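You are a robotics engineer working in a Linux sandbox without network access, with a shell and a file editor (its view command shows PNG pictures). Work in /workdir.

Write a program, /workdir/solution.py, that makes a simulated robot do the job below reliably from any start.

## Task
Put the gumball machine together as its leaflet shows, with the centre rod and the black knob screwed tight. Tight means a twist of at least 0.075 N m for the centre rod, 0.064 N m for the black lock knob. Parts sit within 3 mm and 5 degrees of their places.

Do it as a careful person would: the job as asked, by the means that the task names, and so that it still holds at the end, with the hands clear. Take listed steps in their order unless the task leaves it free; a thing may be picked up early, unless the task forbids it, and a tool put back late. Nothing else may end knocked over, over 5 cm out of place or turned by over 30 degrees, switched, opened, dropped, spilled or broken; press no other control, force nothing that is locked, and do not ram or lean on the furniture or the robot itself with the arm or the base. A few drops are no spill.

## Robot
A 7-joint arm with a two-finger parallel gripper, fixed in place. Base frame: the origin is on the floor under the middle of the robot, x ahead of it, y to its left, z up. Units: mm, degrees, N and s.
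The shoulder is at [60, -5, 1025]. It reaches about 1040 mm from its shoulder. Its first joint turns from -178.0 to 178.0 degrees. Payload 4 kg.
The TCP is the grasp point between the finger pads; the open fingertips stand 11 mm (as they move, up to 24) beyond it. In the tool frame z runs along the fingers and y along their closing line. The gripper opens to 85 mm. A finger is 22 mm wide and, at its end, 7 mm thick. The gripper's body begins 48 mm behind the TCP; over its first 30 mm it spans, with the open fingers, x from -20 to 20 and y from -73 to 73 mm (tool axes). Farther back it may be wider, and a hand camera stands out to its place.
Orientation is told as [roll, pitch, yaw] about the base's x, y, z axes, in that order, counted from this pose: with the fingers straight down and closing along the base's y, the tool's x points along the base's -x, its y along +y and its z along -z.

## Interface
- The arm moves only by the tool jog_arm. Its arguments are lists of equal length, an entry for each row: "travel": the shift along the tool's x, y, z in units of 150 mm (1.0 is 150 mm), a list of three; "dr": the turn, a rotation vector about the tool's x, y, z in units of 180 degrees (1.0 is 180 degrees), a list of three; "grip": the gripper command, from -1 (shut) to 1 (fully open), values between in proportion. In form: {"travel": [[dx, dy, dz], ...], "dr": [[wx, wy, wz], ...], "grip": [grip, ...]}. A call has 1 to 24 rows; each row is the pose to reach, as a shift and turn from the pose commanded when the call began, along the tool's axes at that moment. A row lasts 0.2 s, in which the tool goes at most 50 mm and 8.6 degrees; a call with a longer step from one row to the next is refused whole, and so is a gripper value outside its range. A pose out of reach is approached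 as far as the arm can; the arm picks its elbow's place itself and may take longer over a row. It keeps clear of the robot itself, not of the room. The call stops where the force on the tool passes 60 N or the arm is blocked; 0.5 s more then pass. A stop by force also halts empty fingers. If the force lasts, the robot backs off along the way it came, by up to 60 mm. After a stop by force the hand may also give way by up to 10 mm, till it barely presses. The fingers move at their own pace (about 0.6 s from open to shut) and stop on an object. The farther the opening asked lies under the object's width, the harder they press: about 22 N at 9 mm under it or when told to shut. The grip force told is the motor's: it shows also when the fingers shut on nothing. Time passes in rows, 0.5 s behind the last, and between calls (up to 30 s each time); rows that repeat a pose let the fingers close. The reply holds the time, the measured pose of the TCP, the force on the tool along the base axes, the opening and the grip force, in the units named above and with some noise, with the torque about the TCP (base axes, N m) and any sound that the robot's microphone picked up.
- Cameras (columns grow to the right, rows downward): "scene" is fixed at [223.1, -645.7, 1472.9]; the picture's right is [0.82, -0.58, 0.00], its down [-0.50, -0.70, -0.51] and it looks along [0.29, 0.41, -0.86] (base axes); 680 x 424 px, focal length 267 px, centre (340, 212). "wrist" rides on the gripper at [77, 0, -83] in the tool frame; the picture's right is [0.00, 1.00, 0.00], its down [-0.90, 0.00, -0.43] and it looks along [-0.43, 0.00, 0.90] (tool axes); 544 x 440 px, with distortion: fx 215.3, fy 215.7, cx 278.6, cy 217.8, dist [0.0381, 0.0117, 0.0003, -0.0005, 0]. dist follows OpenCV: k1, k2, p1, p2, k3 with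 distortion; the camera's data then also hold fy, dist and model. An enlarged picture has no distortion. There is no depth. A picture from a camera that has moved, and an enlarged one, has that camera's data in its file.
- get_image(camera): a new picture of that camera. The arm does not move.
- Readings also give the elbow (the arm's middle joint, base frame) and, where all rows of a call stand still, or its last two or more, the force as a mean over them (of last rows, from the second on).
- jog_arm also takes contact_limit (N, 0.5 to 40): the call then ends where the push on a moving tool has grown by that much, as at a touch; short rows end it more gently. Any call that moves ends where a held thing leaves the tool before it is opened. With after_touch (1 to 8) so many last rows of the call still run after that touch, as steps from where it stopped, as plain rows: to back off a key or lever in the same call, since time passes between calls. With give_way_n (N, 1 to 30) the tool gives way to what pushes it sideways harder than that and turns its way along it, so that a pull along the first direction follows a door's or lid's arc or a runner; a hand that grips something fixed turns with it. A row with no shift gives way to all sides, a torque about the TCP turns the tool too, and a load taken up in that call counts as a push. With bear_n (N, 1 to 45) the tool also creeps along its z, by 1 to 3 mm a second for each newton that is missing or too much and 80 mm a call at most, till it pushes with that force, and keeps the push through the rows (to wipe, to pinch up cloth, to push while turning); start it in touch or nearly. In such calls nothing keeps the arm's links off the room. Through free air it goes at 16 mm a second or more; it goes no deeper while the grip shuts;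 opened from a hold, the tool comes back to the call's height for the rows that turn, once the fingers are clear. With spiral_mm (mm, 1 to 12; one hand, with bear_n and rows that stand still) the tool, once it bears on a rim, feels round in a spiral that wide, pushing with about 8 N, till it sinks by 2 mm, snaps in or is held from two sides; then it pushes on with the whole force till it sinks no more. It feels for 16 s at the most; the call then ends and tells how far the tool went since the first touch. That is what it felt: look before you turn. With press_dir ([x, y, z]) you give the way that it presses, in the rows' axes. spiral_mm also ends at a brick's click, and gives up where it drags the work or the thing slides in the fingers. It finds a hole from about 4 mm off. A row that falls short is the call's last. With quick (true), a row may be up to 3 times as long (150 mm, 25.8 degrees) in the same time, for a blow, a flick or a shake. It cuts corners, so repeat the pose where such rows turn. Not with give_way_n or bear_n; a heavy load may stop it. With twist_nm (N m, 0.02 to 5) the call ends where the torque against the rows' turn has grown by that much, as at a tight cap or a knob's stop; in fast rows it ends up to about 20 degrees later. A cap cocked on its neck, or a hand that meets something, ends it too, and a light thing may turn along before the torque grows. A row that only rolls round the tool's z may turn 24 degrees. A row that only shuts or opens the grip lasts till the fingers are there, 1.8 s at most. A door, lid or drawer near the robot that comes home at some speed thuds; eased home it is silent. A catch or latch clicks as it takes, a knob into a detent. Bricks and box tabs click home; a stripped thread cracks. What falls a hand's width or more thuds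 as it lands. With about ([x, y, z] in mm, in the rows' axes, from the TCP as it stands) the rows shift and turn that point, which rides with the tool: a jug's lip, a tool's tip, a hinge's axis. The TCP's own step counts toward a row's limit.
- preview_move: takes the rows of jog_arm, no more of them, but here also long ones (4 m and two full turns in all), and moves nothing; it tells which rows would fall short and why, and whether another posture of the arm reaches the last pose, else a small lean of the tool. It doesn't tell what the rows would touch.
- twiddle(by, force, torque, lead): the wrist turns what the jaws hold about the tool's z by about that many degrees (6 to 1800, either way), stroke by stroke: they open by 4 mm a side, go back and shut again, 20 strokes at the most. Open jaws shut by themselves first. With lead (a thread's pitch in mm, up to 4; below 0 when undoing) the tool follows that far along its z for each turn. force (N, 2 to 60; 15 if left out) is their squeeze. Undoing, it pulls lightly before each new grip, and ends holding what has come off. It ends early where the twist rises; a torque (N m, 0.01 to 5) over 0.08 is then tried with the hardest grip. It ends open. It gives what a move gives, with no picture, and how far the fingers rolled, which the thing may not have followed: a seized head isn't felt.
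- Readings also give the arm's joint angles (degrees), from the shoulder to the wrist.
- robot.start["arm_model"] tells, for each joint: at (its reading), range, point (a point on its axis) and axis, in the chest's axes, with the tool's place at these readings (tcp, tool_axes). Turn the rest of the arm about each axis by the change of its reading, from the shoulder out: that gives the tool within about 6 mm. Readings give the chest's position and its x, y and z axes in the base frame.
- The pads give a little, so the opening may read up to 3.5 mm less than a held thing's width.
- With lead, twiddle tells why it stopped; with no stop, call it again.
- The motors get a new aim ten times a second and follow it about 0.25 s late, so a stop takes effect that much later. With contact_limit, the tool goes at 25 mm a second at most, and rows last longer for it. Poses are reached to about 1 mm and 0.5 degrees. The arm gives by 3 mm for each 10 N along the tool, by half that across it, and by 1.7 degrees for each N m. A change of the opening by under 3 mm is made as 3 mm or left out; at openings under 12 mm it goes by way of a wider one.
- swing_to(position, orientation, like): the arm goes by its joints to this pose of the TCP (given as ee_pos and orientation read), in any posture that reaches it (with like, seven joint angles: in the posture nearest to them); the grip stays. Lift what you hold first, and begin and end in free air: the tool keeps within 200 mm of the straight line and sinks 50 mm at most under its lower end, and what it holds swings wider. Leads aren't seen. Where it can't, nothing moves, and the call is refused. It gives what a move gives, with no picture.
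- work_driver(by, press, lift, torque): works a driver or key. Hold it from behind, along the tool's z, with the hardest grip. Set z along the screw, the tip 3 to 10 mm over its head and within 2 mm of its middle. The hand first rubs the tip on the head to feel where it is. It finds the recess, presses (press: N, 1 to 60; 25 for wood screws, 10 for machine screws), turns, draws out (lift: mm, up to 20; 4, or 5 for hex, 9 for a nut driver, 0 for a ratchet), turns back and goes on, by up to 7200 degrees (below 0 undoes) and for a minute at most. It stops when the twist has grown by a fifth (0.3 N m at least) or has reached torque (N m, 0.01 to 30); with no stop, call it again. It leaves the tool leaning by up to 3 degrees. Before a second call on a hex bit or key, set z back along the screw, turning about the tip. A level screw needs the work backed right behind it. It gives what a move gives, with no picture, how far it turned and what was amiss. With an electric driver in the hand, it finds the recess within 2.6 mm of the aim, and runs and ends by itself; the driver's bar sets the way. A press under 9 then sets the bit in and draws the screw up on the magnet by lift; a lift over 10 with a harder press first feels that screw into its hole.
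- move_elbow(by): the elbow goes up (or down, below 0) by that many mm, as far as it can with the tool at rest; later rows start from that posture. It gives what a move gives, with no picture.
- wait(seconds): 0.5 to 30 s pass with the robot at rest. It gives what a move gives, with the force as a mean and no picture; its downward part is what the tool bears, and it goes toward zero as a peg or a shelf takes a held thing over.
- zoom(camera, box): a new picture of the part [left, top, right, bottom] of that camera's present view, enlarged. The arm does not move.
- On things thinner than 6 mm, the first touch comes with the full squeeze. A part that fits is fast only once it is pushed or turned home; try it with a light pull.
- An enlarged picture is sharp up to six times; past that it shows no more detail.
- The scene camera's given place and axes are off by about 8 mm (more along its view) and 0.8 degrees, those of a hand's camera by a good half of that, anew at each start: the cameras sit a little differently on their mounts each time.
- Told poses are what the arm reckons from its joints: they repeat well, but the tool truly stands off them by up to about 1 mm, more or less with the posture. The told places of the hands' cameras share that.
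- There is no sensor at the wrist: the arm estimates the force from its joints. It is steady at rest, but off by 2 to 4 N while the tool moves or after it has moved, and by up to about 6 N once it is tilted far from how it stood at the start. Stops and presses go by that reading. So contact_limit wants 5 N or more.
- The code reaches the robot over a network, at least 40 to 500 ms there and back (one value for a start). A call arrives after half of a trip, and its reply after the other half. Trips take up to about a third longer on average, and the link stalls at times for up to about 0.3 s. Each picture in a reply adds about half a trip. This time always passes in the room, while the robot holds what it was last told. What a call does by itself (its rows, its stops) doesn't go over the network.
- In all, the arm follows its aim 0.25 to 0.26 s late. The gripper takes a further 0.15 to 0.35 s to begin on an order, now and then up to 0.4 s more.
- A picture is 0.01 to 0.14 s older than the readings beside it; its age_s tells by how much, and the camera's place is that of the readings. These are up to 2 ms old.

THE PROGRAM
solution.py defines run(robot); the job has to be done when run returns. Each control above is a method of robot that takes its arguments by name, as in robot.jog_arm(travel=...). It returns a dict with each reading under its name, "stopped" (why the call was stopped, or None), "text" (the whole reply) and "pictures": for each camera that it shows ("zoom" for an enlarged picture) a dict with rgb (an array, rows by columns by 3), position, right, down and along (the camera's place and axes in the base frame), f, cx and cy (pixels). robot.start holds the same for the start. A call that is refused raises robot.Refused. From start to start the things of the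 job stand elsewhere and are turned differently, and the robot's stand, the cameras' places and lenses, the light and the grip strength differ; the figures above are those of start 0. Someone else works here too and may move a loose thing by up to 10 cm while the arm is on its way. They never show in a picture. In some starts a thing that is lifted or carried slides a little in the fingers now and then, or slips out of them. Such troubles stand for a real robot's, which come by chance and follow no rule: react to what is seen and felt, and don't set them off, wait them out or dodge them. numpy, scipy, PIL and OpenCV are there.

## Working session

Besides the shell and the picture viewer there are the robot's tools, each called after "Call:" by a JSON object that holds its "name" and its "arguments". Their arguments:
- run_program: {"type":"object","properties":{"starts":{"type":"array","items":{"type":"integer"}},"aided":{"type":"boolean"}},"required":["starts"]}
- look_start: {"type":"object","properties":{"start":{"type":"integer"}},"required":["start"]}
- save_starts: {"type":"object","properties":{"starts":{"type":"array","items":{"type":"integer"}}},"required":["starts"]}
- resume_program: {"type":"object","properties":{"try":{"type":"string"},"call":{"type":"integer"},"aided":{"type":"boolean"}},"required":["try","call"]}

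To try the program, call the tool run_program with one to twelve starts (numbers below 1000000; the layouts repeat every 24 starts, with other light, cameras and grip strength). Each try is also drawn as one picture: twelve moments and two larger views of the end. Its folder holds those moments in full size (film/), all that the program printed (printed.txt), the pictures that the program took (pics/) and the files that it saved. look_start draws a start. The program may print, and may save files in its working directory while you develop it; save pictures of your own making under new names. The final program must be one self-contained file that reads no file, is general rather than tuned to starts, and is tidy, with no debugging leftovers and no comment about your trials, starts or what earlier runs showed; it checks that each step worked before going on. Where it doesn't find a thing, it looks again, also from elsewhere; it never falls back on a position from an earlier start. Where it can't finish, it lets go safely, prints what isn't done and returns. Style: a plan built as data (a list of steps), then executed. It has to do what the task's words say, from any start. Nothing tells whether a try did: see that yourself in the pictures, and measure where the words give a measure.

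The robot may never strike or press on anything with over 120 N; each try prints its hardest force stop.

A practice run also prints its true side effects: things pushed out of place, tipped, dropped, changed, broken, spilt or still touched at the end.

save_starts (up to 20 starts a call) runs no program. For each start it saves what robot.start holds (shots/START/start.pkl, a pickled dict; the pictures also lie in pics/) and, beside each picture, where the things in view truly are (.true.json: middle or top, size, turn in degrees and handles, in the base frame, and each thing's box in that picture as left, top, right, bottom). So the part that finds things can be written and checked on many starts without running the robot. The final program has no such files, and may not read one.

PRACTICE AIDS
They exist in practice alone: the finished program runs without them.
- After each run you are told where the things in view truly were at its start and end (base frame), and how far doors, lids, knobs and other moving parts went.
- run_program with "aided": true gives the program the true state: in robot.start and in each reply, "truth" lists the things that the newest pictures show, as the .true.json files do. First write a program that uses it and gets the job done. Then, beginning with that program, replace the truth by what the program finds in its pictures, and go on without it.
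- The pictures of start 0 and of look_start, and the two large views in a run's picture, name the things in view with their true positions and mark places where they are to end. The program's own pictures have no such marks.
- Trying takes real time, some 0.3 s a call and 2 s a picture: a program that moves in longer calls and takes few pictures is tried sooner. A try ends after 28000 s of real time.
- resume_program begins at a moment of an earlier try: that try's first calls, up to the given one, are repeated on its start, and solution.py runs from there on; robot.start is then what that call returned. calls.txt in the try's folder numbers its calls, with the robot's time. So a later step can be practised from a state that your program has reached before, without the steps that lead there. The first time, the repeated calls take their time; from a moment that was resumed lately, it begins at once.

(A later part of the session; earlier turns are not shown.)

```bash
cd /workdir && cat src/e_room.py
```

```text
# ------------------------------------------------------------------------------------ room

TRAYS = ("first tray", "second tray")
FURNISHINGS = (*TRAYS, "leaflet")
FRONT_PARTS = ("chute", "coin mechanism")
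IN_HOLDERS = (*FRONT_PARTS, "centre rod")
PLAINEST_FIRST = ("hopper", "lid", "dosing wheel", "brush plate", "coin mechanism", "globe", "chute", "knob",
                  "centre rod")
TRAY_FLOOR = 4
GRID = 6
TIGHT, AMPLE = 1.5, 8
SIDESTEPS = [0 * Z] + [toward(angle) * step for step in (40, 110) for angle in range(0, 360, 60)]


class Room:
    """What is known to stand on the table, and the ways past it."""

    def __init__(self):
        self.table = 740.0              # a common height, until the camera has measured it
        self.things = {}
        self.machine = ["body"]         # the things that have been put together
        self.lost = {}                  # where each missing thing was last known to be
        self.ground = np.zeros((0, 3))  # places on the trays and between them
        self.bare = np.zeros(0)         # how far around each of them nothing unknown lies

    def others(self, *names):
        return [thing for name, thing in self.things.items() if name not in names]

    def blinds(self, *names):
        return [(thing.shape, thing.pose, 0.0) for thing in self.others(*names, "globe", *FURNISHINGS)]

    def trays(self):
        return [self.things[name] for name in TRAYS if name in self.things]

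    def lose(self, name):
        self.lost[name] = self.things.pop(name).middle

    def on_machine(self, pose):
        return pose[2, 3] > self.table + 9 and length((pose - self.things["body"].pose)[:2, 3]) < 55

    def move_machine(self, pose):
        step = pose @ inverse(self.things["body"].pose)
        for name in self.machine:
            self.things[name].pose = step @ self.things[name].pose

    def refit(self, name, pose, views, spread=5.0):
        """Fits a thing that rests near a pose to the views that show it; its height takes two of them."""
        shape = SHAPES[name]
        if name in FURNISHINGS:
            return fit(shape, pose, views, (3 * spread, 3 * spread, 0, 0, 0, spread), self.blinds(name))
        views = [view for view in views if view.shows(view.project(apply(pose, shape.centre)))]
        depth = float(len(views) > 1)
        pitch = 2 * spread * depth * (name in FRONT_PARTS and not self.on_machine(pose))
        yaw = 1.4 * spread * bool(shape.period)
        return fit(shape, pose, views, (spread, spread, min(spread, 4) * depth, pitch, 0, yaw), self.blinds(name),
                   axes=pose @ shift(shape.centre), give=(spread, spread, 2 * depth, max(pitch, 0.2), 0.2, yaw))

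    def locate(self, name, views):
        """Searches views for a thing, wherever it lies; tells whether it was found."""
        shape = SHAPES[name]
        large = name == "body" or name in FURNISHINGS
        rest = shift(Z * (self.table + (0 if large else 8 if name == "centre rod" else 2.5)))
        taken = self.others(name) if large else self.others(name, *TRAYS)
        guesses = distinct(shape, [guess for view in views for guess in scan(shape, rest, view, taken)], 6)
        poses = [pose for _, pose in guesses]
        if shape.disc:
            poses = [best_turned(shape, self.refit(name, pose, views).pose, views, 8) for pose in poses[:2]]
        fits = [self.refit(name, pose, views) for pose in poses]
        fits = [found for found in fits if found.seen > 0.4 and found.support > shape.faint + 0.02
                and all(Thing(shape, found.pose).room_to(thing, 0) > -3.4 for thing in taken)]

        def likelihood(found):
            away = length(place_of(found.pose - self.things["body"].pose))
            return found.support ** 2 * found.merit * np.exp(-away / 300) if name in FURNISHINGS else found.support

        if fits:
            self.things[name] = Thing(shape, max(fits, key=likelihood).pose)
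        return bool(fits)

    def locate_fallen(self, name, views):
        """Searches views, the first from straight above, for a part in any attitude; tells whether it was found."""
        shape, blinds, taken = SHAPES[name], self.blinds(name), self.others(name, *TRAYS)

        def raised_best(pose):
            back = views[0].eye - apply(pose, shape.centre)
            return max((judge(shape, shift(back * up / back[2]) @ pose, views, blinds, 5) for up in (-2, 4, 10, 17)),
                       key=lambda found: found.support)

        guesses = [guess for rest in shape.attitudes()
                   for guess in scan(shape.lying(rest), raised(rest, self.table + 2), views[0], taken, 2)]
        fits = [raised_best(pose) for _, pose in sorted(guesses, key=lambda guess: -guess[0])[:120]]
        for count, spread in ((16, 5), (5, 3)):
            poses = [found.pose for found in sorted(fits, key=lambda found: -found.support)[:count]]
            poses = [best_turned(shape, pose, views, 8) if shape.disc else pose for pose in poses]
            fits = [fit(shape, pose, views, (spread,) * 3 + (2.5 * spread,) * 3, blinds) for pose in poses]
        return sorted(fits, key=lambda found: -found.support)

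    def map_ground(self, views):
        """Lays a grid over the space between the known things, and notes how bare it looks."""
        outline = np.vstack([thing.points[:, :2] for thing in self.others("leaflet")])
        (x0, y0), (x1, y1) = outline.min(0) - GRID, outline.max(0) + GRID
        grid = np.mgrid[x0:x1:GRID, y0:y1:GRID, self.table:self.table + 1]
        places = grid.reshape(3, -1).T
        for tray in self.trays():
            places[tray.covers(places), 2] += TRAY_FLOOR
        bare = np.min([view.busy(places, 3) for view in views], 0) < 0.22
        for thing in self.others(*IN_HOLDERS, *FURNISHINGS):
            bare |= thing.covers(places, 12)
        bare &= Delaunay(outline).find_simplex(places[:, :2]) >= 0
        self.ground, self.bare = places, distance_transform_edt(bare.reshape(grid.shape[1:3])).ravel() * GRID

    def crowding(self, ghosts, ignored, yielding=()):
        """What it costs that things pass so near to others; infinite if one that stays is in the way."""
        cost = 0.0
        for name, thing in self.things.items():
            room = AMPLE if name in ignored else min(ghost.room_to(thing, AMPLE) for ghost in ghosts)
            if room < TIGHT and name not in yielding:
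                return np.inf
            cost += 10 if room < TIGHT else (AMPLE - room) / 3
        return cost

    def clearance(self, movers, pose, cap):
        """The least room that things riding with a pose have to all others and to the table."""
        movers = [Thing(mover.shape, pose @ mover.pose) for mover in movers]
        return min([cap] + [mover.bottom - self.table for mover in movers]
                   + [mover.room_to(thing, cap) for mover in movers for thing in self.others()])

    def route(self, start, goal, movers):
        """Poses that lead to a goal clear of all things, as low as will do."""
        ends = [(place_of(end), self.clearance(movers, end, 16) - 1.5) for end in (start, goal)]

        def free(a, b):
            return all(reachable(pose, 6) and self.clearance(movers, pose, 16)
                       > min(most, *(room + slope * length(place_of(pose) - place) for place, room in ends))
                       for pose in path(a, b, 12, 8))

        def way_up(end, level):
            tops = (drawn_in(shift(offset) @ raised(end, max(level - end[2, 3], 0))) for offset in SIDESTEPS)
            return next(([top] for top in tops if free(end, top)), None)

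        for most, slope in ((14, 0.1), (3, 0.0)):
            if free(start, goal):
                return [goal]
            for level in np.arange(min(start[2, 3], goal[2, 3]) + 25, self.table + 420, 25):
                first = way_up(start, level)
                last = first and way_up(goal, level)
                if last and free(*first, *last):
                    return [*first, *last, goal]
        return None
```

```bash
cd /workdir && cat src/f_grasps.py src/g_plans.py
```

```text
# ---------------------------------------------------------------------------------- grasps

HOVER = 22


@dataclass(eq=False)
class Grasp:
    hand: np.ndarray        # the hand's pose in the part's frame
    width: float            # of the part between the pads
    opening: float          # of the fingers as they come and go
    drawback: float         # how much less sure it is than the best
    seats: bool             # whether it also serves to seat the part

    def rise(self, shape):
        """How far over the grasp the hand waits, with the fingertips clear of the part."""
        return shape.high[2] - apply(self.hand, Z * finger_length(self.width))[2] + HOVER

    def over(self, pose, height):
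        """The hand's pose at a height over the grasp, along the axis of the part at a pose."""
        return pose @ shift(Z * height) @ self.hand

    def ends(self, pose, rise):
        return [self.over(pose, height) for height in (0, rise)]

    def ghosts(self, pose, rise):
        """The open hand at some heights over a part's pose."""
        return [Thing(hand_shape(round(self.opening)), self.over(pose, height))
                for height in np.linspace(0, rise, int(rise / 25) + 2)]


def pinch(point, facing, tilt, width, spare, drawback, seats=True):
    """The grasp over a point that reaches down to that point's level."""
    aside = np.clip(tilt / 2, -5, 5)
    tips = np.array(point) + Z * (11 - abs(aside)) * abs(np.sin(np.radians(tilt)))
    hand = hand_pose(tips, facing, tilt) @ shift((aside, 0, -finger_length(width)))
    return Grasp(hand, width, width + 2 * spare, drawback, seats)


def round_grasps(width, level, tilts, spare=7, seats=True):
    return [pinch(Z * level, facing, tilt, width, spare, tilt / 8, seats)
            for tilt in tilts for facing in range(0, 360, 15)]


def front_grasps(width, levels, setback, height):
    """By what stands out in front of the face plate, or, just to move the part, by the plate's top."""
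    return ([pinch((0, -setback - 16 * np.cos(np.radians(tilt)), level), 90, tilt, width, 5, abs(tilt - 19) / 10 + rank)
             for rank, level in enumerate(levels) for tilt in (19, 14, 26)]
            + [pinch((0, -2, height - 12), facing, tilt, 5, 7, 1 + abs(tilt) / 10, seats=False)
               for facing in (0, 180) for tilt in (0, 15, -15)])


GRASPS = {
    "body": round_grasps(16, 101, [0]),
    "chute": front_grasps(34, (4, 8), 11, 35),
    "coin mechanism": front_grasps(10, (9, 15), 12, 47),
    "hopper": [pinch(toward(facing + side) * 54.2 + Z * 8, facing, tilt, 5, 7, tilt / 8)
               for tilt in (0, 15) for facing in range(0, 360, 15) for side in (90, -90)],
    "dosing wheel": round_grasps(29.5, 11.5, (0, 8, 15, 22, 30)),
    "brush plate": round_grasps(40, 4.7, (0, 8, 15, 22)),
    "centre rod": round_grasps(16, 59, [0]),
    "globe": round_grasps(58, 97.5, (0, 6, 12, 18)),
    "lid": round_grasps(26, 17, (0, 8, 15, 22)),
    "knob": round_grasps(28.5, 2.5, [0], 5) + round_grasps(28.5, 9.5, (0, 15), 5, seats=False),
}


# -------------------------------------------------------------------------------- planning

@dataclass
class Step:
    part: str
    seat: tuple             # its place in the body's frame
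    entry: float            # the height over that place at which it meets the machine
    onto: str = "body"      # the thing that it is lined up with
    twist: float = 0.0      # N m at which it counts as tight, if it is screwed on


PLAN = [
    Step("chute", (0, -48.6, 12), 82.5),
    Step("coin mechanism", (0, -48.6, 47), 47.5),
    Step("hopper", (0, 0, 95), 34),
    Step("dosing wheel", (0, 0, 99), 30),
    Step("brush plate", (0, 0, 109), 20),
    Step("centre rod", (0, 0, 119.3), 9.7, twist=0.075),
    Step("globe", (0, 0, 111.5), 135, onto="hopper"),
    Step("lid", (0, 0, 209.3), 37, onto="centre rod"),
    Step("knob", (0, 0, 236.6), 9.7, onto="centre rod", twist=0.064),
]
OVER_ENTRY = 10
CLEAR_OF_RIMS = 10
PITCH, THREAD = 1.25, 7.5


def step_for(part):
    return next(step for step in PLAN if step.part == part)


@lru_cache(maxsize=None)
def machine_shape(count):
    """The body with the parts of so many steps in their places; the glass is left out."""
    placed = [(SHAPES[step.part], step.seat) for step in PLAN[:count] if step.part != "globe"]
    placed.append((SHAPES["body"], (0, 0, 0)))
    top, others = (np.vstack([moved(shift(seat), getattr(shape, kind)) for shape, seat in placed])
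                   for kind in ("top", "others"))
    solids = np.vstack([shape.solids + (*seat, 0, 0, 0, 0, 0) for shape, seat in placed])
    hidden = Shape(solids).hides(top[:, :3], Z * 450, -0.1)
    return Shape(solids, [top[~hidden]], [top[hidden], others], period=360, disc=count > len(FRONT_PARTS), faint=0.33)


@dataclass
class Move:
    cost: float
    grasp: Grasp
    stops: list             # the poses that the part is taken to
    ghosts: list            # what must have room for it


def awkwardness(*poses):
    """How near poses come to the limits of the arm; infinite beyond them."""
    if not all(map(reachable, poses)):
        return np.inf
    return max((roll_of(pose) / 120) ** 2 + (max(length(wrist_of(pose)) - 690, 0) / 25) ** 2 for pose in poses)


def cheapest(moves, surcharge):
    """The move that costs least with its surcharge, which is worked out only as far as needed."""
    best = None
    for move in sorted(moves, key=lambda move: move.cost):
        if move.cost >= (best.cost if best else np.inf):
            break
        move.cost += surcharge(move)
        if move.cost < (best.cost if best else np.inf):
            best = move
    return best


class Planner:
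    """Works out how things can be moved in a room."""

    def __init__(self, room):
        self.room = room
        self.failed = []        # poses at which the fingers met something unforeseen

    def movable(self):
        return [name for name in PLAINEST_FIRST
                if name in self.room.things and name not in (*self.room.machine, "centre rod")]

    def in_the_way(self, move, name):
        return [other for other in self.movable() if other != name
                and min(ghost.room_to(self.room.things[other], AMPLE) for ghost in move.ghosts) < TIGHT]

    def taking(self, name, pose, grasps, yielding):
        """The moves that take hold of a thing at a pose, the cheapest first."""
        room, shape = self.room, SHAPES[name]
        moves = []
        for grasp in grasps:
            rise = grasp.rise(shape)
            cost = grasp.drawback + awkwardness(*grasp.ends(pose, rise))
            gaps = [gap_between(pose @ grasp.hand, failed) for failed in self.failed]
            if cost < np.inf and not any(distance < 12 and angle < 20 for distance, angle in gaps):
                ghosts = grasp.ghosts(pose, rise)
                cost += room.crowding(ghosts, [name, *room.machine * int(room.on_machine(pose))], yielding)
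                moves.append(Move(cost, grasp, [], ghosts))
        return sorted((move for move in moves if move.cost < np.inf), key=lambda move: move.cost)

    def leaving(self, name, takes, goals, rise, ignored, yielding=()):
        """The best move that goes on from one of some takes to one of some goals."""
        def surcharge(move):
            ghosts = [*move.grasp.ghosts(move.stops[0], rise), Thing(SHAPES[name], move.stops[0])]
            move.ghosts = move.ghosts + ghosts
            return self.room.crowding(ghosts, [name, *ignored], yielding)

        return cheapest((Move(take.cost + awkwardness(*take.grasp.ends(goal, rise)), take.grasp, [goal], take.ghosts)
                         for take in takes for goal in goals), surcharge)

    def seating(self, step, takes, body=None, yielding=()):
        """The best move that goes on from one of some takes to the part's seat."""
        body = self.room.things["body"].pose if body is None else body
        seats = [body @ standing(step.seat, spin) for spin in range(0, 360, SHAPES[step.part].period or 15)]
        return self.leaving(step.part, [take for take in takes if take.grasp.seats], seats,
                            step.entry + OVER_ENTRY, self.room.machine, yielding)

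    def fetching(self, step, pose, yielding=()):
        """The best move that takes a part from a pose to its seat."""
        return self.seating(step, self.taking(step.part, pose, GRASPS[step.part], yielding), yielding=yielding)

    def spots(self, name, keep_clear):
        """Poses on bare ground at which a part has room and is easy to take, the best first."""
        room, shape = self.room, SHAPES[name]
        others = [*room.others(name, *TRAYS), *keep_clear]
        bare = room.bare - shape.high[0]
        places, bare = room.ground[bare > 2], bare[bare > 2]
        gaps = KDTree(np.vstack([other.points for other in others])).query(places + Z * shape.centre[2])[0]
        costs = (length(places - place_of(room.things["body"].pose)) / 150 + abs(reach_to(places) - 580) / 60
                 - np.minimum(bare, 15) / 5 - np.minimum(gaps - shape.high[0], 50) / 8)
        places = places[np.argsort(costs)]
        while len(places):
            pose = standing(places[0], bearing(places[0] - SHOULDER) - 90) @ shift(-shape.centre * (1, 1, 0))
            if all(Thing(shape, pose).room_to(other, 6) > 5 for other in others):
                yield pose
            places = places[length(places - places[0]) > 15]

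    def parking(self, name, takes, keep_clear=()):
        """A move that goes on from one of some takes to a free spot, from which the part can be seated."""
        shape = SHAPES[name]
        for spot in islice(self.spots(name, keep_clear), 40):
            for yaws in ([0], [-40, 40], [-80, 80]) if shape.period == 360 else [range(0, 360, 30)]:
                goals = [turn(Z * yaw, apply(spot, shape.centre)) @ spot for yaw in yaws]
                move = self.leaving(name, takes[:12], goals, HOVER + shape.high[2], ())
                if move and any(take.grasp.seats for take in self.taking(name, move.stops[0], GRASPS[name], ())):
                    return move
        return None

    def workability(self, body):
        """What the first and the last step cost with the body at a pose."""
        cost = 0.0
        for step in (PLAN[-1], PLAN[0]):
            takes = [Move(grasp.drawback, grasp, [], []) for grasp in GRASPS[step.part][:3]]
            move = self.seating(step, takes, body, self.movable())
            if move is None:
                return np.inf
            cost += move.cost - 9 * len(self.in_the_way(move, step.part))
        return cost

    def shoving(self):
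        """The best move that slides and turns the body to where it can be worked on."""
        room = self.room
        body = room.things["body"]
        takes = self.taking("body", body.pose, GRASPS["body"], self.movable())

        def sweep(start, offset, spin):
            shares = np.linspace(0, 1, int(max(length(offset) / 15, abs(spin) / 9)) + 2)
            return [shift(offset * share) @ start @ turn(Z * spin * share) for share in shares]

        def surcharge(move):
            slid, goal = move.stops
            poses = sweep(body.pose, place_of(slid - body.pose), 0)
            cost = room.crowding([Thing(body.shape, pose) for pose in (goal, slid)], ["body", *self.movable()])
            cost += self.workability(goal) if cost < np.inf else 0
            if cost == np.inf:
                return cost
            spin = wrap(yaw_of(goal) - yaw_of(slid))
            turning = sweep(slid, 0 * Z, spin)
            if room.crowding([Thing(body.shape, pose) for pose in turning], ["body", *self.movable()]) > 2:
                turning = [raised(pose, CLEAR_OF_RIMS) for pose in turning]
                cost += 3 + max(reach_to(place_of(slid)) - 590, 0) / 5
            move.stops = [slid, *turning, goal]
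            move.grasp = min((take.grasp for take in takes),
                             key=lambda grasp: awkwardness(*(pose @ grasp.hand for pose in (body.pose, *turning[::3], goal))))
            move.ghosts = [Thing(body.shape, pose) for pose in poses[1:] + turning]
            move.ghosts += [Thing(hand_shape(30), pose @ move.grasp.hand) for pose in poses + turning]
            return cost + room.crowding(move.ghosts, ["body"], self.movable())

        moves = []
        for offset in np.mgrid[-130:131:10, -130:131:10, 0:1].reshape(3, -1).T if takes else ():
            slid = shift(offset) @ body.pose
            square = wrap(bearing(place_of(slid) - SHOULDER) - 90 - yaw_of(slid))
            for spin in {0, *(15 * round(wrap(square + aside) / 15) for aside in range(-45, 46, 15))}:
                cost = length(offset) / 40 + abs(spin) / 120 + abs(wrap(spin - square)) / 60
                moves.append(Move(cost, None, [slid, slid @ turn(Z * spin)], []))
        return cheapest(moves, surcharge)
```

```bash
cd /workdir && cat src/h_looking.py src/i_handling.py
```

```text
# --------------------------------------------------------------------------------- looking

@dataclass
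class Load(Thing):
    """A part in the fingers; its pose is in the hand's frame."""
    name: str
    grasp: Grasp


class Looker:
    """Takes the hand about the room and keeps track of where things are."""

    def __init__(self, robot):
        self.arm = Arm(robot)
        self.room = Room()
        self.load = None

    def movers(self):
        hand = Thing(hand_shape(round(self.arm.opening)), np.eye(4))
        return [hand, self.load] if self.load else [hand]

    def travel(self, *goals):
        """Goes to the first of some poses that can be reached without touching anything."""
        if length(place_of(goals[0] - self.arm.pose)) > 50:
            self.straighten()
        self.go_to(goals)

    def go_to(self, goals):
        for goal in goals:
            if reachable(goal) and self.room.clearance(self.movers(), goal, 16) > TIGHT:
                route = self.room.route(self.arm.pose, goal, self.movers())
                if route:
                    return self.arm.move(*route, stride=25 if self.load else 40)
        raise Setback("no free way was found")

    def straighten(self, anyway=False):
        """Brings the arm back to its elbow-up posture; a wrist that has folded over is swung back, high up."""
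        arm = self.arm
        if anyway or arm.folded_over():
            say("STRAIGHTEN", arm.joints)  # DEV
            self.go_to([drawn_in(raised(arm.pose, self.room.table + height - arm.pose[2, 3])) for height in (400, 340)])
            arm.swing(home(bearing(place_of(arm.pose) - SHOULDER)))
        arm.raise_elbow()

    def held(self):
        return self.load and Thing(self.load.shape, self.arm.pose @ self.load.pose)

    def view(self, point, width):
        view = self.arm.view(point, width)
        view.load = self.held()
        return view

    def look(self, point, width, distance, aside=0, tilt=8, slant=0):
        """Takes the camera over a point, or as near as there is room for, and pictures its surroundings."""
        facing = bearing(point - SHOULDER) + aside
        self.travel(*(self.arm.vantage(point, distance + farther, facing + spin, tilt, slant)
                      for farther in (0, 30, 60, 100, 150, 200) for spin in (0, 40, -40)))
        return self.view(point, width)

    def look_twice(self, thing, width, aside=0):
        """Pictures a thing from the left and from the right, the nearer side first."""
        side = np.sign(np.cross(thing.middle - SHOULDER, place_of(self.arm.pose) - thing.middle)[2]) or 1
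        return [self.look(thing.middle, width, 200, aside, 15, slant) for slant in (22 * side, -22 * side)]

    def body_guesses(self):
        """Where the body was last seen, where the scene camera seems to show it, and other places in its view."""
        if "body" in self.room.things:
            yield place_of(self.room.things["body"].pose)
        rest = shift(Z * self.room.table)
        for _ in range(2):
            picture = self.arm.robot.get_image(camera="scene")["pictures"]["scene"]
            scene = View(picture, camera_pose(picture))
            yield from (place_of(pose) for _, pose in scan(SHAPES["body"], rest, scene, count=2))
        for place in scene.onto_level(scene.size * [(0.5, 0.5), (0.35, 0.5), (0.65, 0.5), (0.5, 0.3)], rest[2, 3]):
            if 350 < reach_to(place) < 900:
                yield place

    def find_body(self):
        shape = SHAPES["body"]
        for place in self.body_guesses():
            if "body" not in self.room.things:
                self.arm.swing(home(bearing(place - SHOULDER)))
            view = self.look(place + Z * 94, 330, 300)
            found = max((fit(shape, pose, [view], (10, 10, 30, 0, 0, 6)) for _, pose in scan(shape, shift(place), view)),
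                        key=lambda found: found.support)
            log("body", "body", found, found.pose, view)  # DEV
            if found.support > shape.faint:
                self.room.things["body"] = Thing(shape, found.pose)
                return
        raise Setback("the body was not found")

    def calibrate(self):
        """Measures the body, the table's height and the camera's place on the hand together."""
        body, arm = self.room.things["body"], self.arm
        views = [self.look(apply(body.pose, Z * 100), 150, distance, aside, tilt) for distance, aside, tilt in
                 ((200, 0, 0), (200, -95, 0), (210, -55, 35), (230, 0, 30), (210, 55, 35), (200, 95, 0))]
        poses = [fit(body.shape, body.pose, [view], (12, 12, 12, 0, 0, 4), give=(12, 12, 12, 1, 1, 4)).pose
                 for view in views]
        front = max((0, 90, 180, 270), key=lambda yaw: sum(judge(body.shape, pose @ turn(Z * yaw), [view]).support
                                                           for pose, view in zip(poses, views)))
        poses = [pose @ turn(Z * front) for pose in poses]
        poses[0] = standing(place_of(poses[0]), yaw_of(poses[0]))
        mount = arm.mount
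        for _ in range(2):
            mount, pose, error = calibrate(body.shape, poses, views, mount)
            fits = [fit(body.shape, pose, [view], (1.5, 1.5, 1.5, 0, 0, 1)) for view in views]
            poses = [found.pose for found in fits]
        say("calibrated", error, np.array([found.support * 100 for found in fits]))  # DEV
        if error > 1.2 or min(found.support for found in fits) < 0.3:
            raise Setback("the pictures of the body do not agree")
        arm.mount, body.pose, self.room.table = mount, pose, pose[2, 3]

    def find_furnishings(self):
        centre = place_of(self.room.things["body"].pose)
        outward = toward(bearing(centre - SHOULDER))
        for aside in (0, 40, -40):
            missing = [name for name in FURNISHINGS if name not in self.room.things]
            views = [self.look(centre + outward * out, 2000, 420, aside, tilt)
                     for out, tilt in ((60, 28), (-60, 12)) if missing]
            for name in missing:
                self.room.locate(name, views)

    def overviews(self):
        """Sets of views that cover the trays and what lies between them, and then more of the table."""
        trays = self.room.trays()
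        if len(trays) == 2:
            along = trays[0].pose[:3, 1]
            spots = [tray.middle + along * step for tray in trays for step in (-75, 75)]
            spots += [np.mean(spots, 0) + along * step for step in (-130, 130)]
            yield [self.look(spot, 320, 330) for spot in sorted(spots, key=lambda spot: bearing(spot - SHOULDER))]
        outward = bearing(self.room.things["body"].middle - SHOULDER)
        floor = np.array([*SHOULDER[:2], self.room.table])
        for angle in (0, -20, 20, -40, 40):
            yield [self.look(floor + toward(outward + angle) * out, 320, 330, 25, 15) for out in (420, 590, 760)]

    def survey(self, names):
        """Searches the table for parts until all are found."""
        room = self.room
        for round_, views in enumerate(self.overviews()):
            names = [name for name in names if not room.locate(name, views)]
            if round_ == 0:
                room.map_ground(views)
                for name in set(TRAYS) & set(room.things):
                    room.things[name].pose = room.refit(name, room.things[name].pose, views, 2).pose
            if not names:
                return
        raise Setback(f"not found: {', '.join(names)}")

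    def sight(self, name, views, spread):
        """Measures a part anew; tells whether it is still there."""
        thing = self.room.things[name]
        found = self.room.refit(name, thing.pose, views, spread)
        log("sight", name, found, thing.pose, *views, blinds=self.room.blinds(name))  # DEV
        if found.support < thing.shape.faint:
            self.room.lose(name)
            return False
        thing.pose = found.pose
        return True

    def find(self, name):
        """Makes sure where a part is: at its known place, near that, or anywhere."""
        room, width = self.room, SHAPES[name].radius + 120

        def confirmed():
            return name in room.things and self.sight(name, self.look_twice(room.things[name], width), 6)

        def searches():
            if name in room.lost:
                near = np.array([*room.lost[name][:2], room.table])
                yield [self.look(near, 380, 340, 0, 12, slant) for slant in (15, -15)]
            yield from self.overviews()

        if not confirmed() and not any(room.locate(name, views) and confirmed() for views in searches()):
            raise Setback(f"the {name} was not found")

    def measure_machine(self):
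        """Measures the machine from three sides; tells whether it is near its known place."""
        room = self.room
        shape, known = machine_shape(len(room.machine) - 1), room.things["body"].pose
        blinds = room.blinds(*room.machine)
        views = [self.look(apply(known, shape.centre), 2 * shape.radius, shape.high[2] / 2 + 190, aside, tilt)
                 for aside, tilt in ((-60, 28), (0, 15), (60, 28))]
        pose = best_turned(shape, known, views, 4, blinds)
        fits = [fit(shape, pose @ turn(Z * yaw), views, (5, 5, 0, 0, 0, 4), blinds) for yaw in range(0, 360, 90)]
        found = max(fits, key=lambda found: found.support)
        say("fronts", np.array([each.support * 100 for each in fits]))  # DEV
        log("machine", len(room.machine) - 1, found, known, *views, blinds=blinds)  # DEV
        if found.support > shape.faint:
            room.move_machine(found.pose)
        return found.support > shape.faint

    def find_machine(self):
        """Searches around its known place for the machine."""
        room = self.room
        shape = machine_shape(len(room.machine) - 1)
        for distance, aside in ((240, 0), (320, 40), (320, -40)):
            known = room.things["body"].pose
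            view = self.look(apply(known, Z * shape.high[2]), distance + 100, distance, aside)
            found = max((fit(shape, pose, [view], (6, 6, 0, 0, 0, 6))
                         for _, pose in scan(shape, known, view, room.others(*room.machine, *TRAYS))),
                        key=lambda found: found.support)
            log("seek", len(room.machine) - 1, found, known, view)  # DEV
            if found.support > 0.8 * shape.faint:
                room.move_machine(found.pose)
                if self.measure_machine():
                    return
        raise Setback("the machine was not found")

    def check_machine(self):
        if not self.measure_machine():
            self.find_machine()


# -------------------------------------------------------------------------------- handling

class Handler(Looker):
    """Takes hold of things and puts them down."""

    def __init__(self, robot):
        super().__init__(robot)
        self.planner = Planner(self.room)

    def close_view(self, thing):
        return self.view(thing.middle, thing.shape.radius + 100)

    def take(self, name, grasp):
        """Closes the fingers on a thing, after a last look at it."""
        arm, thing = self.arm, self.room.things[name]
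        rise = grasp.rise(thing.shape)
        arm.open_to(grasp.opening)
        self.travel(grasp.over(thing.pose, rise))
        if name == "body":
            self.line_up("body", Z * 129, 20)
        elif not self.sight(name, [self.close_view(thing)], 3):
            raise Setback(f"the {name} is not where it was")
        goal = thing.pose @ grasp.hand
        arm.trim(grasp.over(thing.pose, rise - HOVER + 6))
        blocked = arm.feel(goal, 3) and arm.pose[2, 3] > goal[2, 3] + 1.5
        if not blocked:
            arm.open_to(0)
        say("closed", arm.opening - grasp.width, "off", place_of(arm.pose) - place_of(goal), blocked)  # DEV
        if blocked or abs(arm.opening - grasp.width) > 3:
            self.planner.failed.append(goal)
            arm.open_to(grasp.opening)
            arm.feel(grasp.over(thing.pose, rise), 5, limit=15)
            raise Setback(f"the fingers did not get hold of the {name}")

    def pick(self, name, grasp):
        self.take(name, grasp)
        part = self.room.things.pop(name)
        self.load = Load(part.shape, inverse(self.arm.pose) @ part.pose, name, grasp)
        if self.room.on_machine(part.pose):
            self.lift_off(step_for(name))
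        else:
            self.arm.move(raised(self.arm.pose, 30), stride=6)
        self.check_load()

    def lift_off(self, step):
        """Takes the held part back off the machine, without lifting the machine."""
        arm, start = self.arm, self.arm.pose
        for _ in range(3 * bool(step.twist)):
            arm.twiddle(by=-1800, force=40, lead=-PITCH)
            if self.holds():
                break
        top = self.room.things["body"].pose[2, 3] + step.seat[2] + step.entry + OVER_ENTRY
        if arm.feel(raised(arm.pose, max(top - self.held().pose[2, 3], 10)), 3, limit=9):
            arm.move(shift(place_of(start - arm.pose)) @ arm.pose, stride=3)
            self.let_go()
            raise Setback(f"the {step.part} is stuck")

    def holds(self):
        return abs(self.arm.opening - self.load.grasp.width) < 3.5

    def check_load(self):
        """Measures how the part sits in the fingers; tells how far it has slid."""
        arm, load, part = self.arm, self.load, self.held()
        view = self.close_view(part)
        for spread in ((3, 1.5, 3, 2, 4, 3), (10, 2, 10, 4, 15, 6)):
            found = fit(load.shape, part.pose, [view], spread, axes=arm.pose @ shift(Z * 18),
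                        give=(3, 3, 3, 0.3, 0.3, 0.3), trust=1.15)
            log("held", load.name, found, part.pose, view)  # DEV
            if self.holds() and found.support > load.shape.faint:
                load.pose = inverse(arm.pose) @ found.pose
                return length(self.held().middle - part.middle)
        raise Setback(f"the {load.name} is not in the fingers as it was")

    def let_go(self):
        arm, load = self.arm, self.load
        self.room.things[load.name] = self.held()
        self.load = None
        arm.open_to(load.grasp.opening)
        clear = raised(arm.pose, load.grasp.rise(load.shape) - HOVER + 4)
        arm.move(clear, drawn_in(raised(clear, HOVER)), stride=10)

    def put_down(self, spot):
        load = self.load

        def over(height):
            return raised(spot @ inverse(load.pose), height)

        self.travel(over(25))
        self.check_load()
        self.arm.trim(over(20))
        self.arm.feel(over(-1.5), 2)
        self.let_go()

    def set_aside(self, name, keep_clear=()):
        """Puts a part, from the table or from the fingers, where it is out of the way and easy to take."""
        planner = self.planner
        if not self.load:
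            self.find(name)
            takes = planner.taking(name, self.room.things[name].pose, GRASPS[name], ())
        else:
            takes = [Move(0.0, replace(self.load.grasp, hand=inverse(self.load.pose)), [], [])]
        move = planner.parking(name, takes, keep_clear)
        if move is None:
            planner.failed.clear()
            raise Setback(f"the {name} cannot be set aside")
        say("aside", name, place_of(move.stops[0]), move.grasp.seats)  # DEV
        if not self.load:
            self.pick(name, move.grasp)
        self.put_down(move.stops[0])
        self.find(name)

    def shove_body(self, move):
        """Slides the body by its post, with a part of its weight taken up, and turns it just off the table."""
        arm, room = self.arm, self.room
        self.take("body", move.grasp)
        in_hand = inverse(arm.pose) @ room.things["body"].pose
        try:
            slid, *turning, goal = (stop @ inverse(in_hand) for stop in move.stops)
            arm.move(raised(arm.pose, 3), raised(slid, 3), stride=5)
            say("slid", place_of(arm.pose) - place_of(slid), arm.force)  # DEV
            arm.move(*(raised(pose, 8) for pose in (slid, *turning)), stride=3)
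            say("shoved", place_of(arm.pose @ in_hand) - place_of(move.stops[-1]), arm.force)  # DEV
        finally:
            rest = arm.pose @ in_hand
            rest = standing([*rest[:2, 3], room.table], yaw_of(rest))
            arm.move(rest @ inverse(in_hand), stride=2)
            arm.open_to(move.grasp.opening)
            room.move_machine(rest)
            arm.move(raised(arm.pose, move.grasp.rise(SHAPES["body"])), stride=10)
        self.check_machine()

    def line_up(self, name, point, reach):
        """Measures, from the edges around a point of it, how far a thing of the machine is off its known place."""
        mark, blinds = self.room.things[name], self.room.blinds(name)
        view = self.view(apply(mark.pose, point), 90 + reach)
        found = fit(mark.shape.around(point, reach), mark.pose, [view], (3, 3, 0, 0, 0, 0), blinds)
        log("mark", name, found, mark.pose, view, blinds=blinds)  # DEV
        if found.support < 0.33:
            self.find_machine()
            raise Setback("the machine is not where it was")
        return place_of(found.pose) - place_of(mark.pose)

    def recover(self):
        """Brings the hand up into free air, and finds out whether it still holds its load."""
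        arm, load = self.arm, self.load
        if load:
            arm.open_to(0)
        if load and not self.holds():
            self.room.lost[load.name] = self.held().middle
            self.load = None
        for _ in range(12):
            if self.room.clearance(self.movers(), arm.pose, 16) > 6 or arm.feel(drawn_in(raised(arm.pose, 15)), 5, limit=15):
                break
        if max(abs(arm.joints[[4, 6]])) > 165:
            self.straighten(anyway=True)
```

```bash
cd /workdir && cat src/j_assembly.py dev/tail.py dev/ed.py dev/st.py dev/r.sh dev/t5.py dev/both.sh dev/vw.py tmp/drop.py; ls runs | tail -30
```

```text
# -------------------------------------------------------------------------------- assembly

ATTEMPTS = 6
NUDGES = ((0, 0), (0, -1.2), (1.2, 0), (-1.2, 0), (0, 1.2))


class Assembler(Handler):
    """Carries out the steps of the plan."""

    def measure_body(self):
        self.find_body()
        self.calibrate()

    def find_parts(self):
        self.find_furnishings()
        self.survey([name for name in PLAINEST_FIRST if name not in self.room.things])

    def station_body(self):
        """Sees to it that the body stands where all of its seats can be reached."""
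        for _ in range(5):
            say("workability", self.planner.workability(self.room.things["body"].pose))  # DEV
            if self.planner.workability(self.room.things["body"].pose) < 7:
                return
            move = self.planner.shoving()
            if move is None:
                break
            say("shove", move.cost, place_of(move.stops[-1] - self.room.things["body"].pose), yaw_of(move.stops[-1]), move.stops[1][2, 3] - self.room.table)  # DEV
            if not self.make_way(move, "body"):
                self.shove_body(move)
        raise Setback("there is no room to work on the body")

    def make_way(self, move, name):
        """Sets aside a part that is in the way of a move; tells whether there was one."""
        blockers = self.planner.in_the_way(move, name)
        if blockers:
            self.set_aside(blockers[0], move.ghosts)
        return bool(blockers)

    def fetch(self, step):
        """Picks up a step's part in a way in which it can be seated."""
        self.find(step.part)
        for _ in range(4):
            yielding = self.planner.movable()
            move = self.planner.fetching(step, self.room.things[step.part].pose, yielding)
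            if move is None:
                self.set_aside(step.part)
            elif not self.make_way(move, step.part):
                say("grasp", move.cost, "roll", roll_of(move.ghosts[0].pose), "tilt", 180 - lean_of(move.grasp.hand))  # DEV
                return self.pick(step.part, move.grasp)
        raise Setback(f"there is no way to take the {step.part}")

    def approach(self, step):
        """Brings the part over its seat; gives the seat's pose as it is seen from there."""
        load, things = self.load, self.room.things
        move = self.planner.seating(step, [Move(0.0, replace(load.grasp, hand=inverse(load.pose)), [], [])])
        if move is None:
            self.set_aside(step.part)
            raise Setback(f"the {step.part} cannot be seated as it is held")
        seat, mark = move.stops[0], things[step.onto]
        if step.part in FRONT_PARTS:
            mouth, reach = np.array(step.seat) + Z * step.entry, 45
        else:
            mouth, reach = Z * mark.shape.high[2], 60 if step.onto == "hopper" else 20
            seat[:2, 3] = apply(mark.pose, mouth)[:2]
        over = raised(seat @ inverse(load.pose), step.entry + OVER_ENTRY)
        back = toward(facing_of(over)) * -(load.shape.high[0] + 12) * (step.part != "globe")
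        self.travel(*(shift(back * share + Z * up) @ over for share in (1, 0.5) for up in (0, 25)), over)
        seat = shift(self.line_up(step.onto, mouth, reach)) @ seat
        self.travel(raised(seat @ inverse(load.pose), step.entry + OVER_ENTRY - 3))
        self.check_load()
        return seat

    def lower(self, step, seat):
        """Lowers the part into its seat, or onto its thread, feeling about if it catches."""
        arm, front = self.arm, step.part in FRONT_PARTS

        def over(height):
            funnel = Y * -1.3 * (front and height > step.entry - 4)
            offset = np.array([*nudge, 0]) * (height > step.entry - 4) + funnel + Z * height
            return seat @ shift(offset) @ inverse(self.load.pose)

        def height():
            return self.held().pose[2, 3] - seat[2, 3]

        for nudge in NUDGES:
            arm.trim(over(step.entry + 3))
            for level, stride in ((step.entry - 3, 1.2), (step.entry - 9, 1.5), (4, 4), (-2, 1.2)):
                if level < height() and arm.feel(over(level), stride):
                    break
            say("down to", height(), "force", arm.force)  # DEV
            if not front:
                self.check_load()
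            aside = length((self.held().pose - seat)[:2, 3])
            if (height() < step.entry - 0.8 and aside < 2) if step.twist else height() < 2:
                return
            arm.move(raised(arm.pose, step.entry + 6 - height()), stride=5)
            self.check_load()
        raise Setback(f"the {step.part} catches")

    def screw(self, step, seat):
        """Turns the part home, to twice the twist that is asked for."""
        advance, tight = 0.0, False
        for _ in range(6):
            if not tight and advance < THREAD + 3:
                angle, tight = self.arm.twiddle(by=1080, force=15, torque=2 * step.twist, lead=PITCH)
                advance += angle / 360 * PITCH
        height = self.held().pose[2, 3] - seat[2, 3]
        say("screwed", tight, advance, height, self.arm.joints)  # DEV
        self.arm.unwind()
        if not tight or advance < THREAD - 1.5 and height > 3:
            self.lift_off(step)
            raise Setback(f"the {step.part} did not come tight in its place")
        self.load.pose = inverse(self.arm.pose) @ seat

    def inspect(self, step):
        """Makes sure that the part rests in its place; the height of one that is screwed on has been felt."""
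        part = self.room.things[step.part]
        aside = np.clip(roll_of(self.arm.pose), -90, 90) * (step.part in FRONT_PARTS)
        for _ in range(2):
            if not self.sight(step.part, self.look_twice(part, part.shape.radius + 100, aside), 2):
                break
            rest = inverse(self.room.things["body"].pose @ shift(step.seat)) @ part.pose
            off = (apply(rest, part.shape.centre) - part.shape.centre)[:2 if step.twist else 3]
            say("rests", apply(rest, part.shape.centre) - part.shape.centre, lean_of(rest), wrap(yaw_of(rest), part.shape.period or 1))  # DEV
            if length(off) < 3.2 and max(lean_of(rest), abs(wrap(yaw_of(rest), part.shape.period or 1))) < 4.5:
                return
            self.check_machine()
        raise Setback(f"the {step.part} does not sit right")

    def assemble(self, step):
        say("==", step.part)  # DEV
        if self.load and self.load.name != step.part:
            self.set_aside(self.load.name)
        if not self.load:
            self.fetch(step)
        seat = self.approach(step)
        self.lower(step, seat)
        if step.twist:
            self.screw(step, seat)
        self.let_go()
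        self.inspect(step)
        self.room.machine.append(step.part)

    def withdraw(self):
        """Puts down what is still held, and takes the hand well away."""
        if self.load and not self.persist(partial(self.set_aside, self.load.name)) and self.load:
            self.arm.feel(raised(self.arm.pose, self.room.table - self.held().bottom), 4)
            self.let_go()
        self.travel(home(bearing(place_of(self.arm.pose) - SHOULDER)))

    def persist(self, action):
        """Does something, and tries again after a setback; tells whether it was done."""
        for attempt in range(ATTEMPTS):
            try:
                if attempt:
                    self.recover()
                action()
                return True
            except (Setback, self.arm.robot.Refused) as setback:
                say("SETBACK", setback)  # DEV
                print(f"Setback: {setback}.")
        return False


def run(robot):
    assembler = Assembler(robot)
    plan = [("measure the body", assembler.measure_body),
            ("find the parts", assembler.find_parts),
            ("make room around the body", assembler.station_body),
            *((f"fit the {step.part}", partial(assembler.assemble, step)) for step in PLAN)]
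    while plan and assembler.persist(plan[0][1]):
        plan.pop(0)
    assembler.persist(assembler.withdraw)
    print("Not done: " + "; ".join(name for name, _ in plan) + "." if plan else "The machine is put together.")


import pickle, time, traceback
np.set_printoptions(suppress=True, precision=1, linewidth=170)
_LOG, _STATE, _CALLS, _OUT = [], {}, [0], open('log.txt', 'w')
def say(*a):
    words = [f"[{_CALLS[0]}]", *[round(float(x), 1) if isinstance(x, (float, np.floating)) else x for x in a]]
    print(*words, file=_OUT, flush=True)
    if a[0] in ("STOP", "SOUND", "aside", "shove", "SHOW", "REACH", "STRAIGHTEN"): print(*words)
def _key(shape): return [k for k, s in SHAPES.items() if s is shape][0]
def _shape(name): return SHAPES[name] if name in SHAPES else machine_shape(name)
def log(kind, name, found, before, *views, blinds=()):
    c = _shape(name).centre
    say(kind, str(name)[:5], f"sup {found.support:.2f} seen {found.seen:.2f} d", apply(found.pose, c) - apply(before, c), "rot", rotation_of(found.pose @ inverse(before)))
    for view in views:
        _LOG.append(dict(call=_CALLS[0], kind=kind, name=name, pose=found.pose, before=before, support=found.support, png=cv2.imencode('.png', view.rgb)[1], lens=view.lens, camera=view.camera, tool=view.tool, opening=view.opening,
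                     blinds=[(_key(b[0]), b[1], b[2]) for b in blinds] + ([(_key(view.load.shape), view.load.pose, 1.0)] if view.load and view.load.shape is not _shape(name) and not view.load.shape.ball else [])))
class _Counted:
    def __init__(self, robot): self._r = robot; self.start = robot.start; self.Refused = robot.Refused
    def __getattr__(self, k):
        f = getattr(self._r, k)
        def call(**kw):
            _CALLS[0] += 1
            r = f(**kw)
            if k in ("move_elbow", "swing_to"): say(k, np.round(r["joint angles"]).astype(int))
            if k == "twiddle": say("twiddle", r["fingers rolled"], r["stopped"], r["ee_pos"][2])
            elif r.get("stopped"): say("STOP" if "contact_limit" not in kw or not ("touch" in r["stopped"] or "as much as was asked" in r["stopped"]) else "touch", k, r["stopped"][:60], "F", r["force"], "J", np.round(r["joint angles"]).astype(int))
            if k == "jog_arm" and "out of reach" in r["text"]: say("REACH", np.round(r["joint angles"]).astype(int), r["ee_pos"], r["orientation"], [l[:400] for l in r["text"].split("\n") if "out of reach" in l])
            extra = [l for l in r["text"].split("\n") if "sound" in l or "heard" in l]
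            if extra: say("SOUND", extra)
            return r
        return call
_run = run
def run(robot):
    t = time.time()
    try:
        _run(_Counted(robot))
        print("FINISHED")
    except Exception:
        print(traceback.format_exc()[-200:]); traceback.print_exc(file=_OUT)
    pickle.dump(dict(log=_LOG, **_STATE), open('log.pkl', 'wb'))
    print('real', round(time.time() - t), 'cpu', round(time.process_time()), 'MB', __import__('resource').getrusage(0).ru_maxrss // 1024)
def keep(job):
    _STATE.setdefault('states', {})[_CALLS[0]] = dict(mount=job.arm.mount, lens=job.arm.lens, grip=job.arm.grip, table=job.room.table, machine=list(job.room.machine), ground=job.room.ground, bare=job.room.bare, lost=dict(job.room.lost),
        things={k: t.pose.copy() for k, t in job.room.things.items()}, load=job.load and (job.load.name, job.load.pose.copy(), [g.hand is job.load.grasp.hand for g in GRASPS[job.load.name]].index(True)))
def restore(robot, run, call):
    s = pickle.load(open(f'/workdir/runs/{run}/log.pkl', 'rb'))['states'][call]
    robot.start = dict(robot.start, pictures=dict(wrist=s['lens']))
    job = Assembler(robot); _CALLS[0] = call
    job.arm.mount, job.arm.grip, job.room.table, job.room.machine, job.room.lost = (s[k] for k in ("mount", "grip", "table", "machine", "lost"))
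    job.room.ground, job.room.bare = s.get("ground", job.room.ground), s.get("bare", job.room.bare)
    job.room.things = {k: Thing(SHAPES[k], p) for k, p in s['things'].items()}
    job.load = s['load'] and Load(SHAPES[s['load'][0]], s['load'][1], s['load'][0], GRASPS[s['load'][0]][s['load'][2]])
    return job
def _kept(name):
    f = getattr(Assembler, name)
    def g(self, *a, **k):
        keep(self); say("state", name)
        return f(self, *a, **k)
    setattr(Assembler, name, g)
for _n in ('assemble', 'station_body', 'approach', 'recover'): _kept(_n)
def _go(job):
    if len(job.room.machine) == 1 and not job.load: job.persist(job.station_body)
    for step in PLAN[len(job.room.machine) - 1:]:
        if not job.persist(partial(job.assemble, step)): print("NOT DONE"); break
    job.persist(job.withdraw)
def sub(f,a,b):
    f='/workdir/src/'+[x for x in __import__('os').listdir('/workdir/src') if x.startswith(f)][0] if len(f)==1 else f
    s=open(f).read(); assert s.count(a)==1,(f,s.count(a),a); open(f,'w').write(s.replace(a,b,1))
def between(f,a,b,new):
    f='/workdir/src/'+[x for x in __import__('os').listdir('/workdir/src') if x.startswith(f)][0] if len(f)==1 else f
    s=open(f).read(); i=s.index(a); j=s.index(b,i) if b else len(s); open(f,'w').write(s[:i]+new+s[j:])
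exec(open('/workdir/dev/ld.py').read())
def state(run,call):
    s=pickle.load(open(f'/workdir/runs/{run}/log.pkl','rb'))['states'][call]
    R=Room(); R.table,R.machine,R.ground,R.bare=s['table'],s['machine'],s.get('ground',R.ground),s.get('bare',R.bare)
    R.things={k:Thing(SHAPES[k],p) for k,p in s['things'].items()}
    load=s['load'] and Load(SHAPES[s['load'][0]],s['load'][1],s['load'][0],GRASPS[s['load'][0]][s['load'][2]])
    return R,load,s
#!/bin/sh
# r.sh RUN CALL [file with extra code using job]: builds a solution that resumes
cd /workdir
{ echo; echo "def _run(robot):"; echo "    job = restore(robot, '$1', $2); arm, room = job.arm, job.room"; 
if [ -n "$3" ]; then sed 's/^/    /' "$3"; else echo "    _go(job)"; fi; } > tmp/resume.py
./mk.sh dev/tail.py tmp/resume.py
exec(open('/workdir/dev/vw.py').read())
def cases(names,runs=(1,4,9,11,15,16)):
    for n in runs:
        run=f'028_start{n}'; L=loadlog(run); D=pickle.load(open(f'/workdir/runs/{run}/log.pkl','rb'))
        for name,t in D['truth'].items():
            if name.split()[-1] in names and t:
                es=[e for e in L if e['kind']=='drop' and e['name']==name]; R=state(run,es[0]['call'])[0]
                yield n,name,R,[e['view'] for e in es],[e['view'] for e in L if e['kind']=='near' and e['name']==name],t[0]
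if __name__=='__main__':
    ims=[]
    for n,name,R,V,N,t in cases(sys.argv[2].split(',')):
        t0=time.time(); F=R.locate_fallen(name,V); c=SHAPES[name].centre
        print(n,name[:5],'true tilt',t['tilt'],f'{time.time()-t0:.0f}s',' | '.join(f"{f.support:.2f} m{f.merit:.0f} d{length(apply(f.pose,c)-t['centre']):.0f} l{lean_of(f.pose):.0f}" for f in F[:3]),flush=True)
        v=(N or V)[0]; im=overlay(v,[(SHAPES[name],F[0].pose)])[40:400,92:452].copy(); cv2.putText(im,f'{n} {name}',(4,16),0,.55,(255,255,0),2); ims.append(im)
    pickle.dump(ims,open(f'/workdir/tmp/ims{sys.argv[1]}','wb'))
cd /workdir; export OMP_NUM_THREADS=1 OPENBLAS_NUM_THREADS=1
python3 dev/t5.py 0 $1 > tmp/o0 & python3 dev/t5.py 1 $2 > tmp/o1; wait; cat tmp/o0 tmp/o1
python3 -c "
exec(open('/workdir/dev/ld.py').read())
save([cv2.resize(i,(290,290),interpolation=cv2.INTER_AREA) for k in '01' for i in pickle.load(open('tmp/ims'+k,'rb'))],'tmp/a.png',5)"
exec(open('/workdir/dev/st.py').read().replace("exec(open('/workdir/dev/ld.py').read())","exec(open('/workdir/dev/show.py').read().split('if __name__')[0])"))
def _pic(run,call):
    calls=[int(l.split()[0]) for l in open(f'/workdir/runs/{run}/calls.txt') if l.split()[-1]=='zoom']
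    if call not in calls: return None
    f=sorted(glob.glob(f'/workdir/runs/{run}/pics/*_zoom.json'),key=lambda f:int(f.split('/')[-1].split('_')[0]))[calls.index(call)]
    d=json.load(open(f)); d['rgb']=cv2.imread(f[:-4]+'png')[...,::-1].copy(); return d
def views_of(run,a,b,opening=85):
    D=pickle.load(open(f'/workdir/runs/{run}/log.pkl','rb')); e=D['log'][0]; mount=list(D['states'].values())[0]['mount']
    told=inverse(e['tool'])@camera_pose(_pic(run,e['call'])); out=[]
    for c in range(a,b+1):
        p=_pic(run,c)
        if p:
            tool=camera_pose(p)@inverse(told); v=View(p,tool@mount,tool,opening); v.call=c; out.append(v)
    return out

def _run(robot):
    job = Assembler(robot); arm, room = job.arm, job.room
    job.persist(job.measure_body); job.persist(job.find_parts); keep(job)
    rng = np.random.default_rng(int(abs(room.things["body"].pose[0, 3])))
    truth = {}
    get = robot._r.zoom
    for name in ("chute", "coin mechanism", "knob", "centre rod", "lid", "dosing wheel", "hopper", "globe"):
        try:
            job.find(name); part = room.things[name]
            takes = job.planner.taking(name, part.pose, GRASPS[name], ())
            if not takes: say("no take", name); continue
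            job.pick(name, ([t for t in takes if t.grasp.seats] + takes)[0].grasp)
            way = (place_of(room.things["body"].pose) - place_of(arm.pose)) * (1, 1, 0)
            far = min(rng.uniform(40, 100), length(way) - 110)
            goal = shift(unit(way) * far + Z * rng.uniform(30, 90)) @ arm.pose
            job.travel(goal)
            height = job.held().bottom - room.table
            room.lost[name] = near = job.held().middle
            job.load = None
            rows = [shift(unit(way) * 6 * k) @ arm.pose for k in (1, 2, 3, 4)]
            arm.grip = 2 * (arm.opening + 8) / 85.2 - 1
            arm.jog(arm.pose, rows)
            arm.open_to(60)
            near = np.array([*near[:2], room.table])
            views = [job.look(near, 300, 300, 0, 12, slant) for slant in (20, -20)]
            r = get(camera="wrist", box=[0, 0, 544, 440]); _CALLS[0] += 1
            t = [t for t in r["truth"] if t["name"].split()[-1] == name.split()[-1]]
            print(name, round(height), t and (np.round(t[0]["centre"] - near).astype(int).tolist(), t[0]["tilt"]))
            log("drop", name, Fit(part.pose, 0, 0, 0), part.pose, *views, blinds=room.blinds(name))
            keep(job); truth[name] = t
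            if t:
                c = np.array(t[0]["centre"])
                if name in ("chute", "coin mechanism", "knob", "centre rod") or t[0]["tilt"] > 5:
                    log("near", name, Fit(part.pose, 0, 0, 0), part.pose, *job.look_twice(Thing(part.shape, shift(c - part.shape.centre)), part.shape.radius + 120), blinds=room.blinds(name))
                if name != "centre rod": room.things[name] = Thing(part.shape, shift(c - part.shape.centre))
        except Setback as e:
            print(name, "setback", e); job.recover()
    _STATE["truth"] = truth
021_start3
021_start4
021_start5
021_start8
022_start8
023_start4
024_start1
025_start1
025_start3
025_start4
025_start5
025_start8
026_start10
026_start11
026_start12
026_start6
026_start7
026_start9
027_start10
027_start12
027_start13
027_start14
027_start15
027_start4
028_start1
028_start11
028_start15
028_start16
028_start4
028_start9
```

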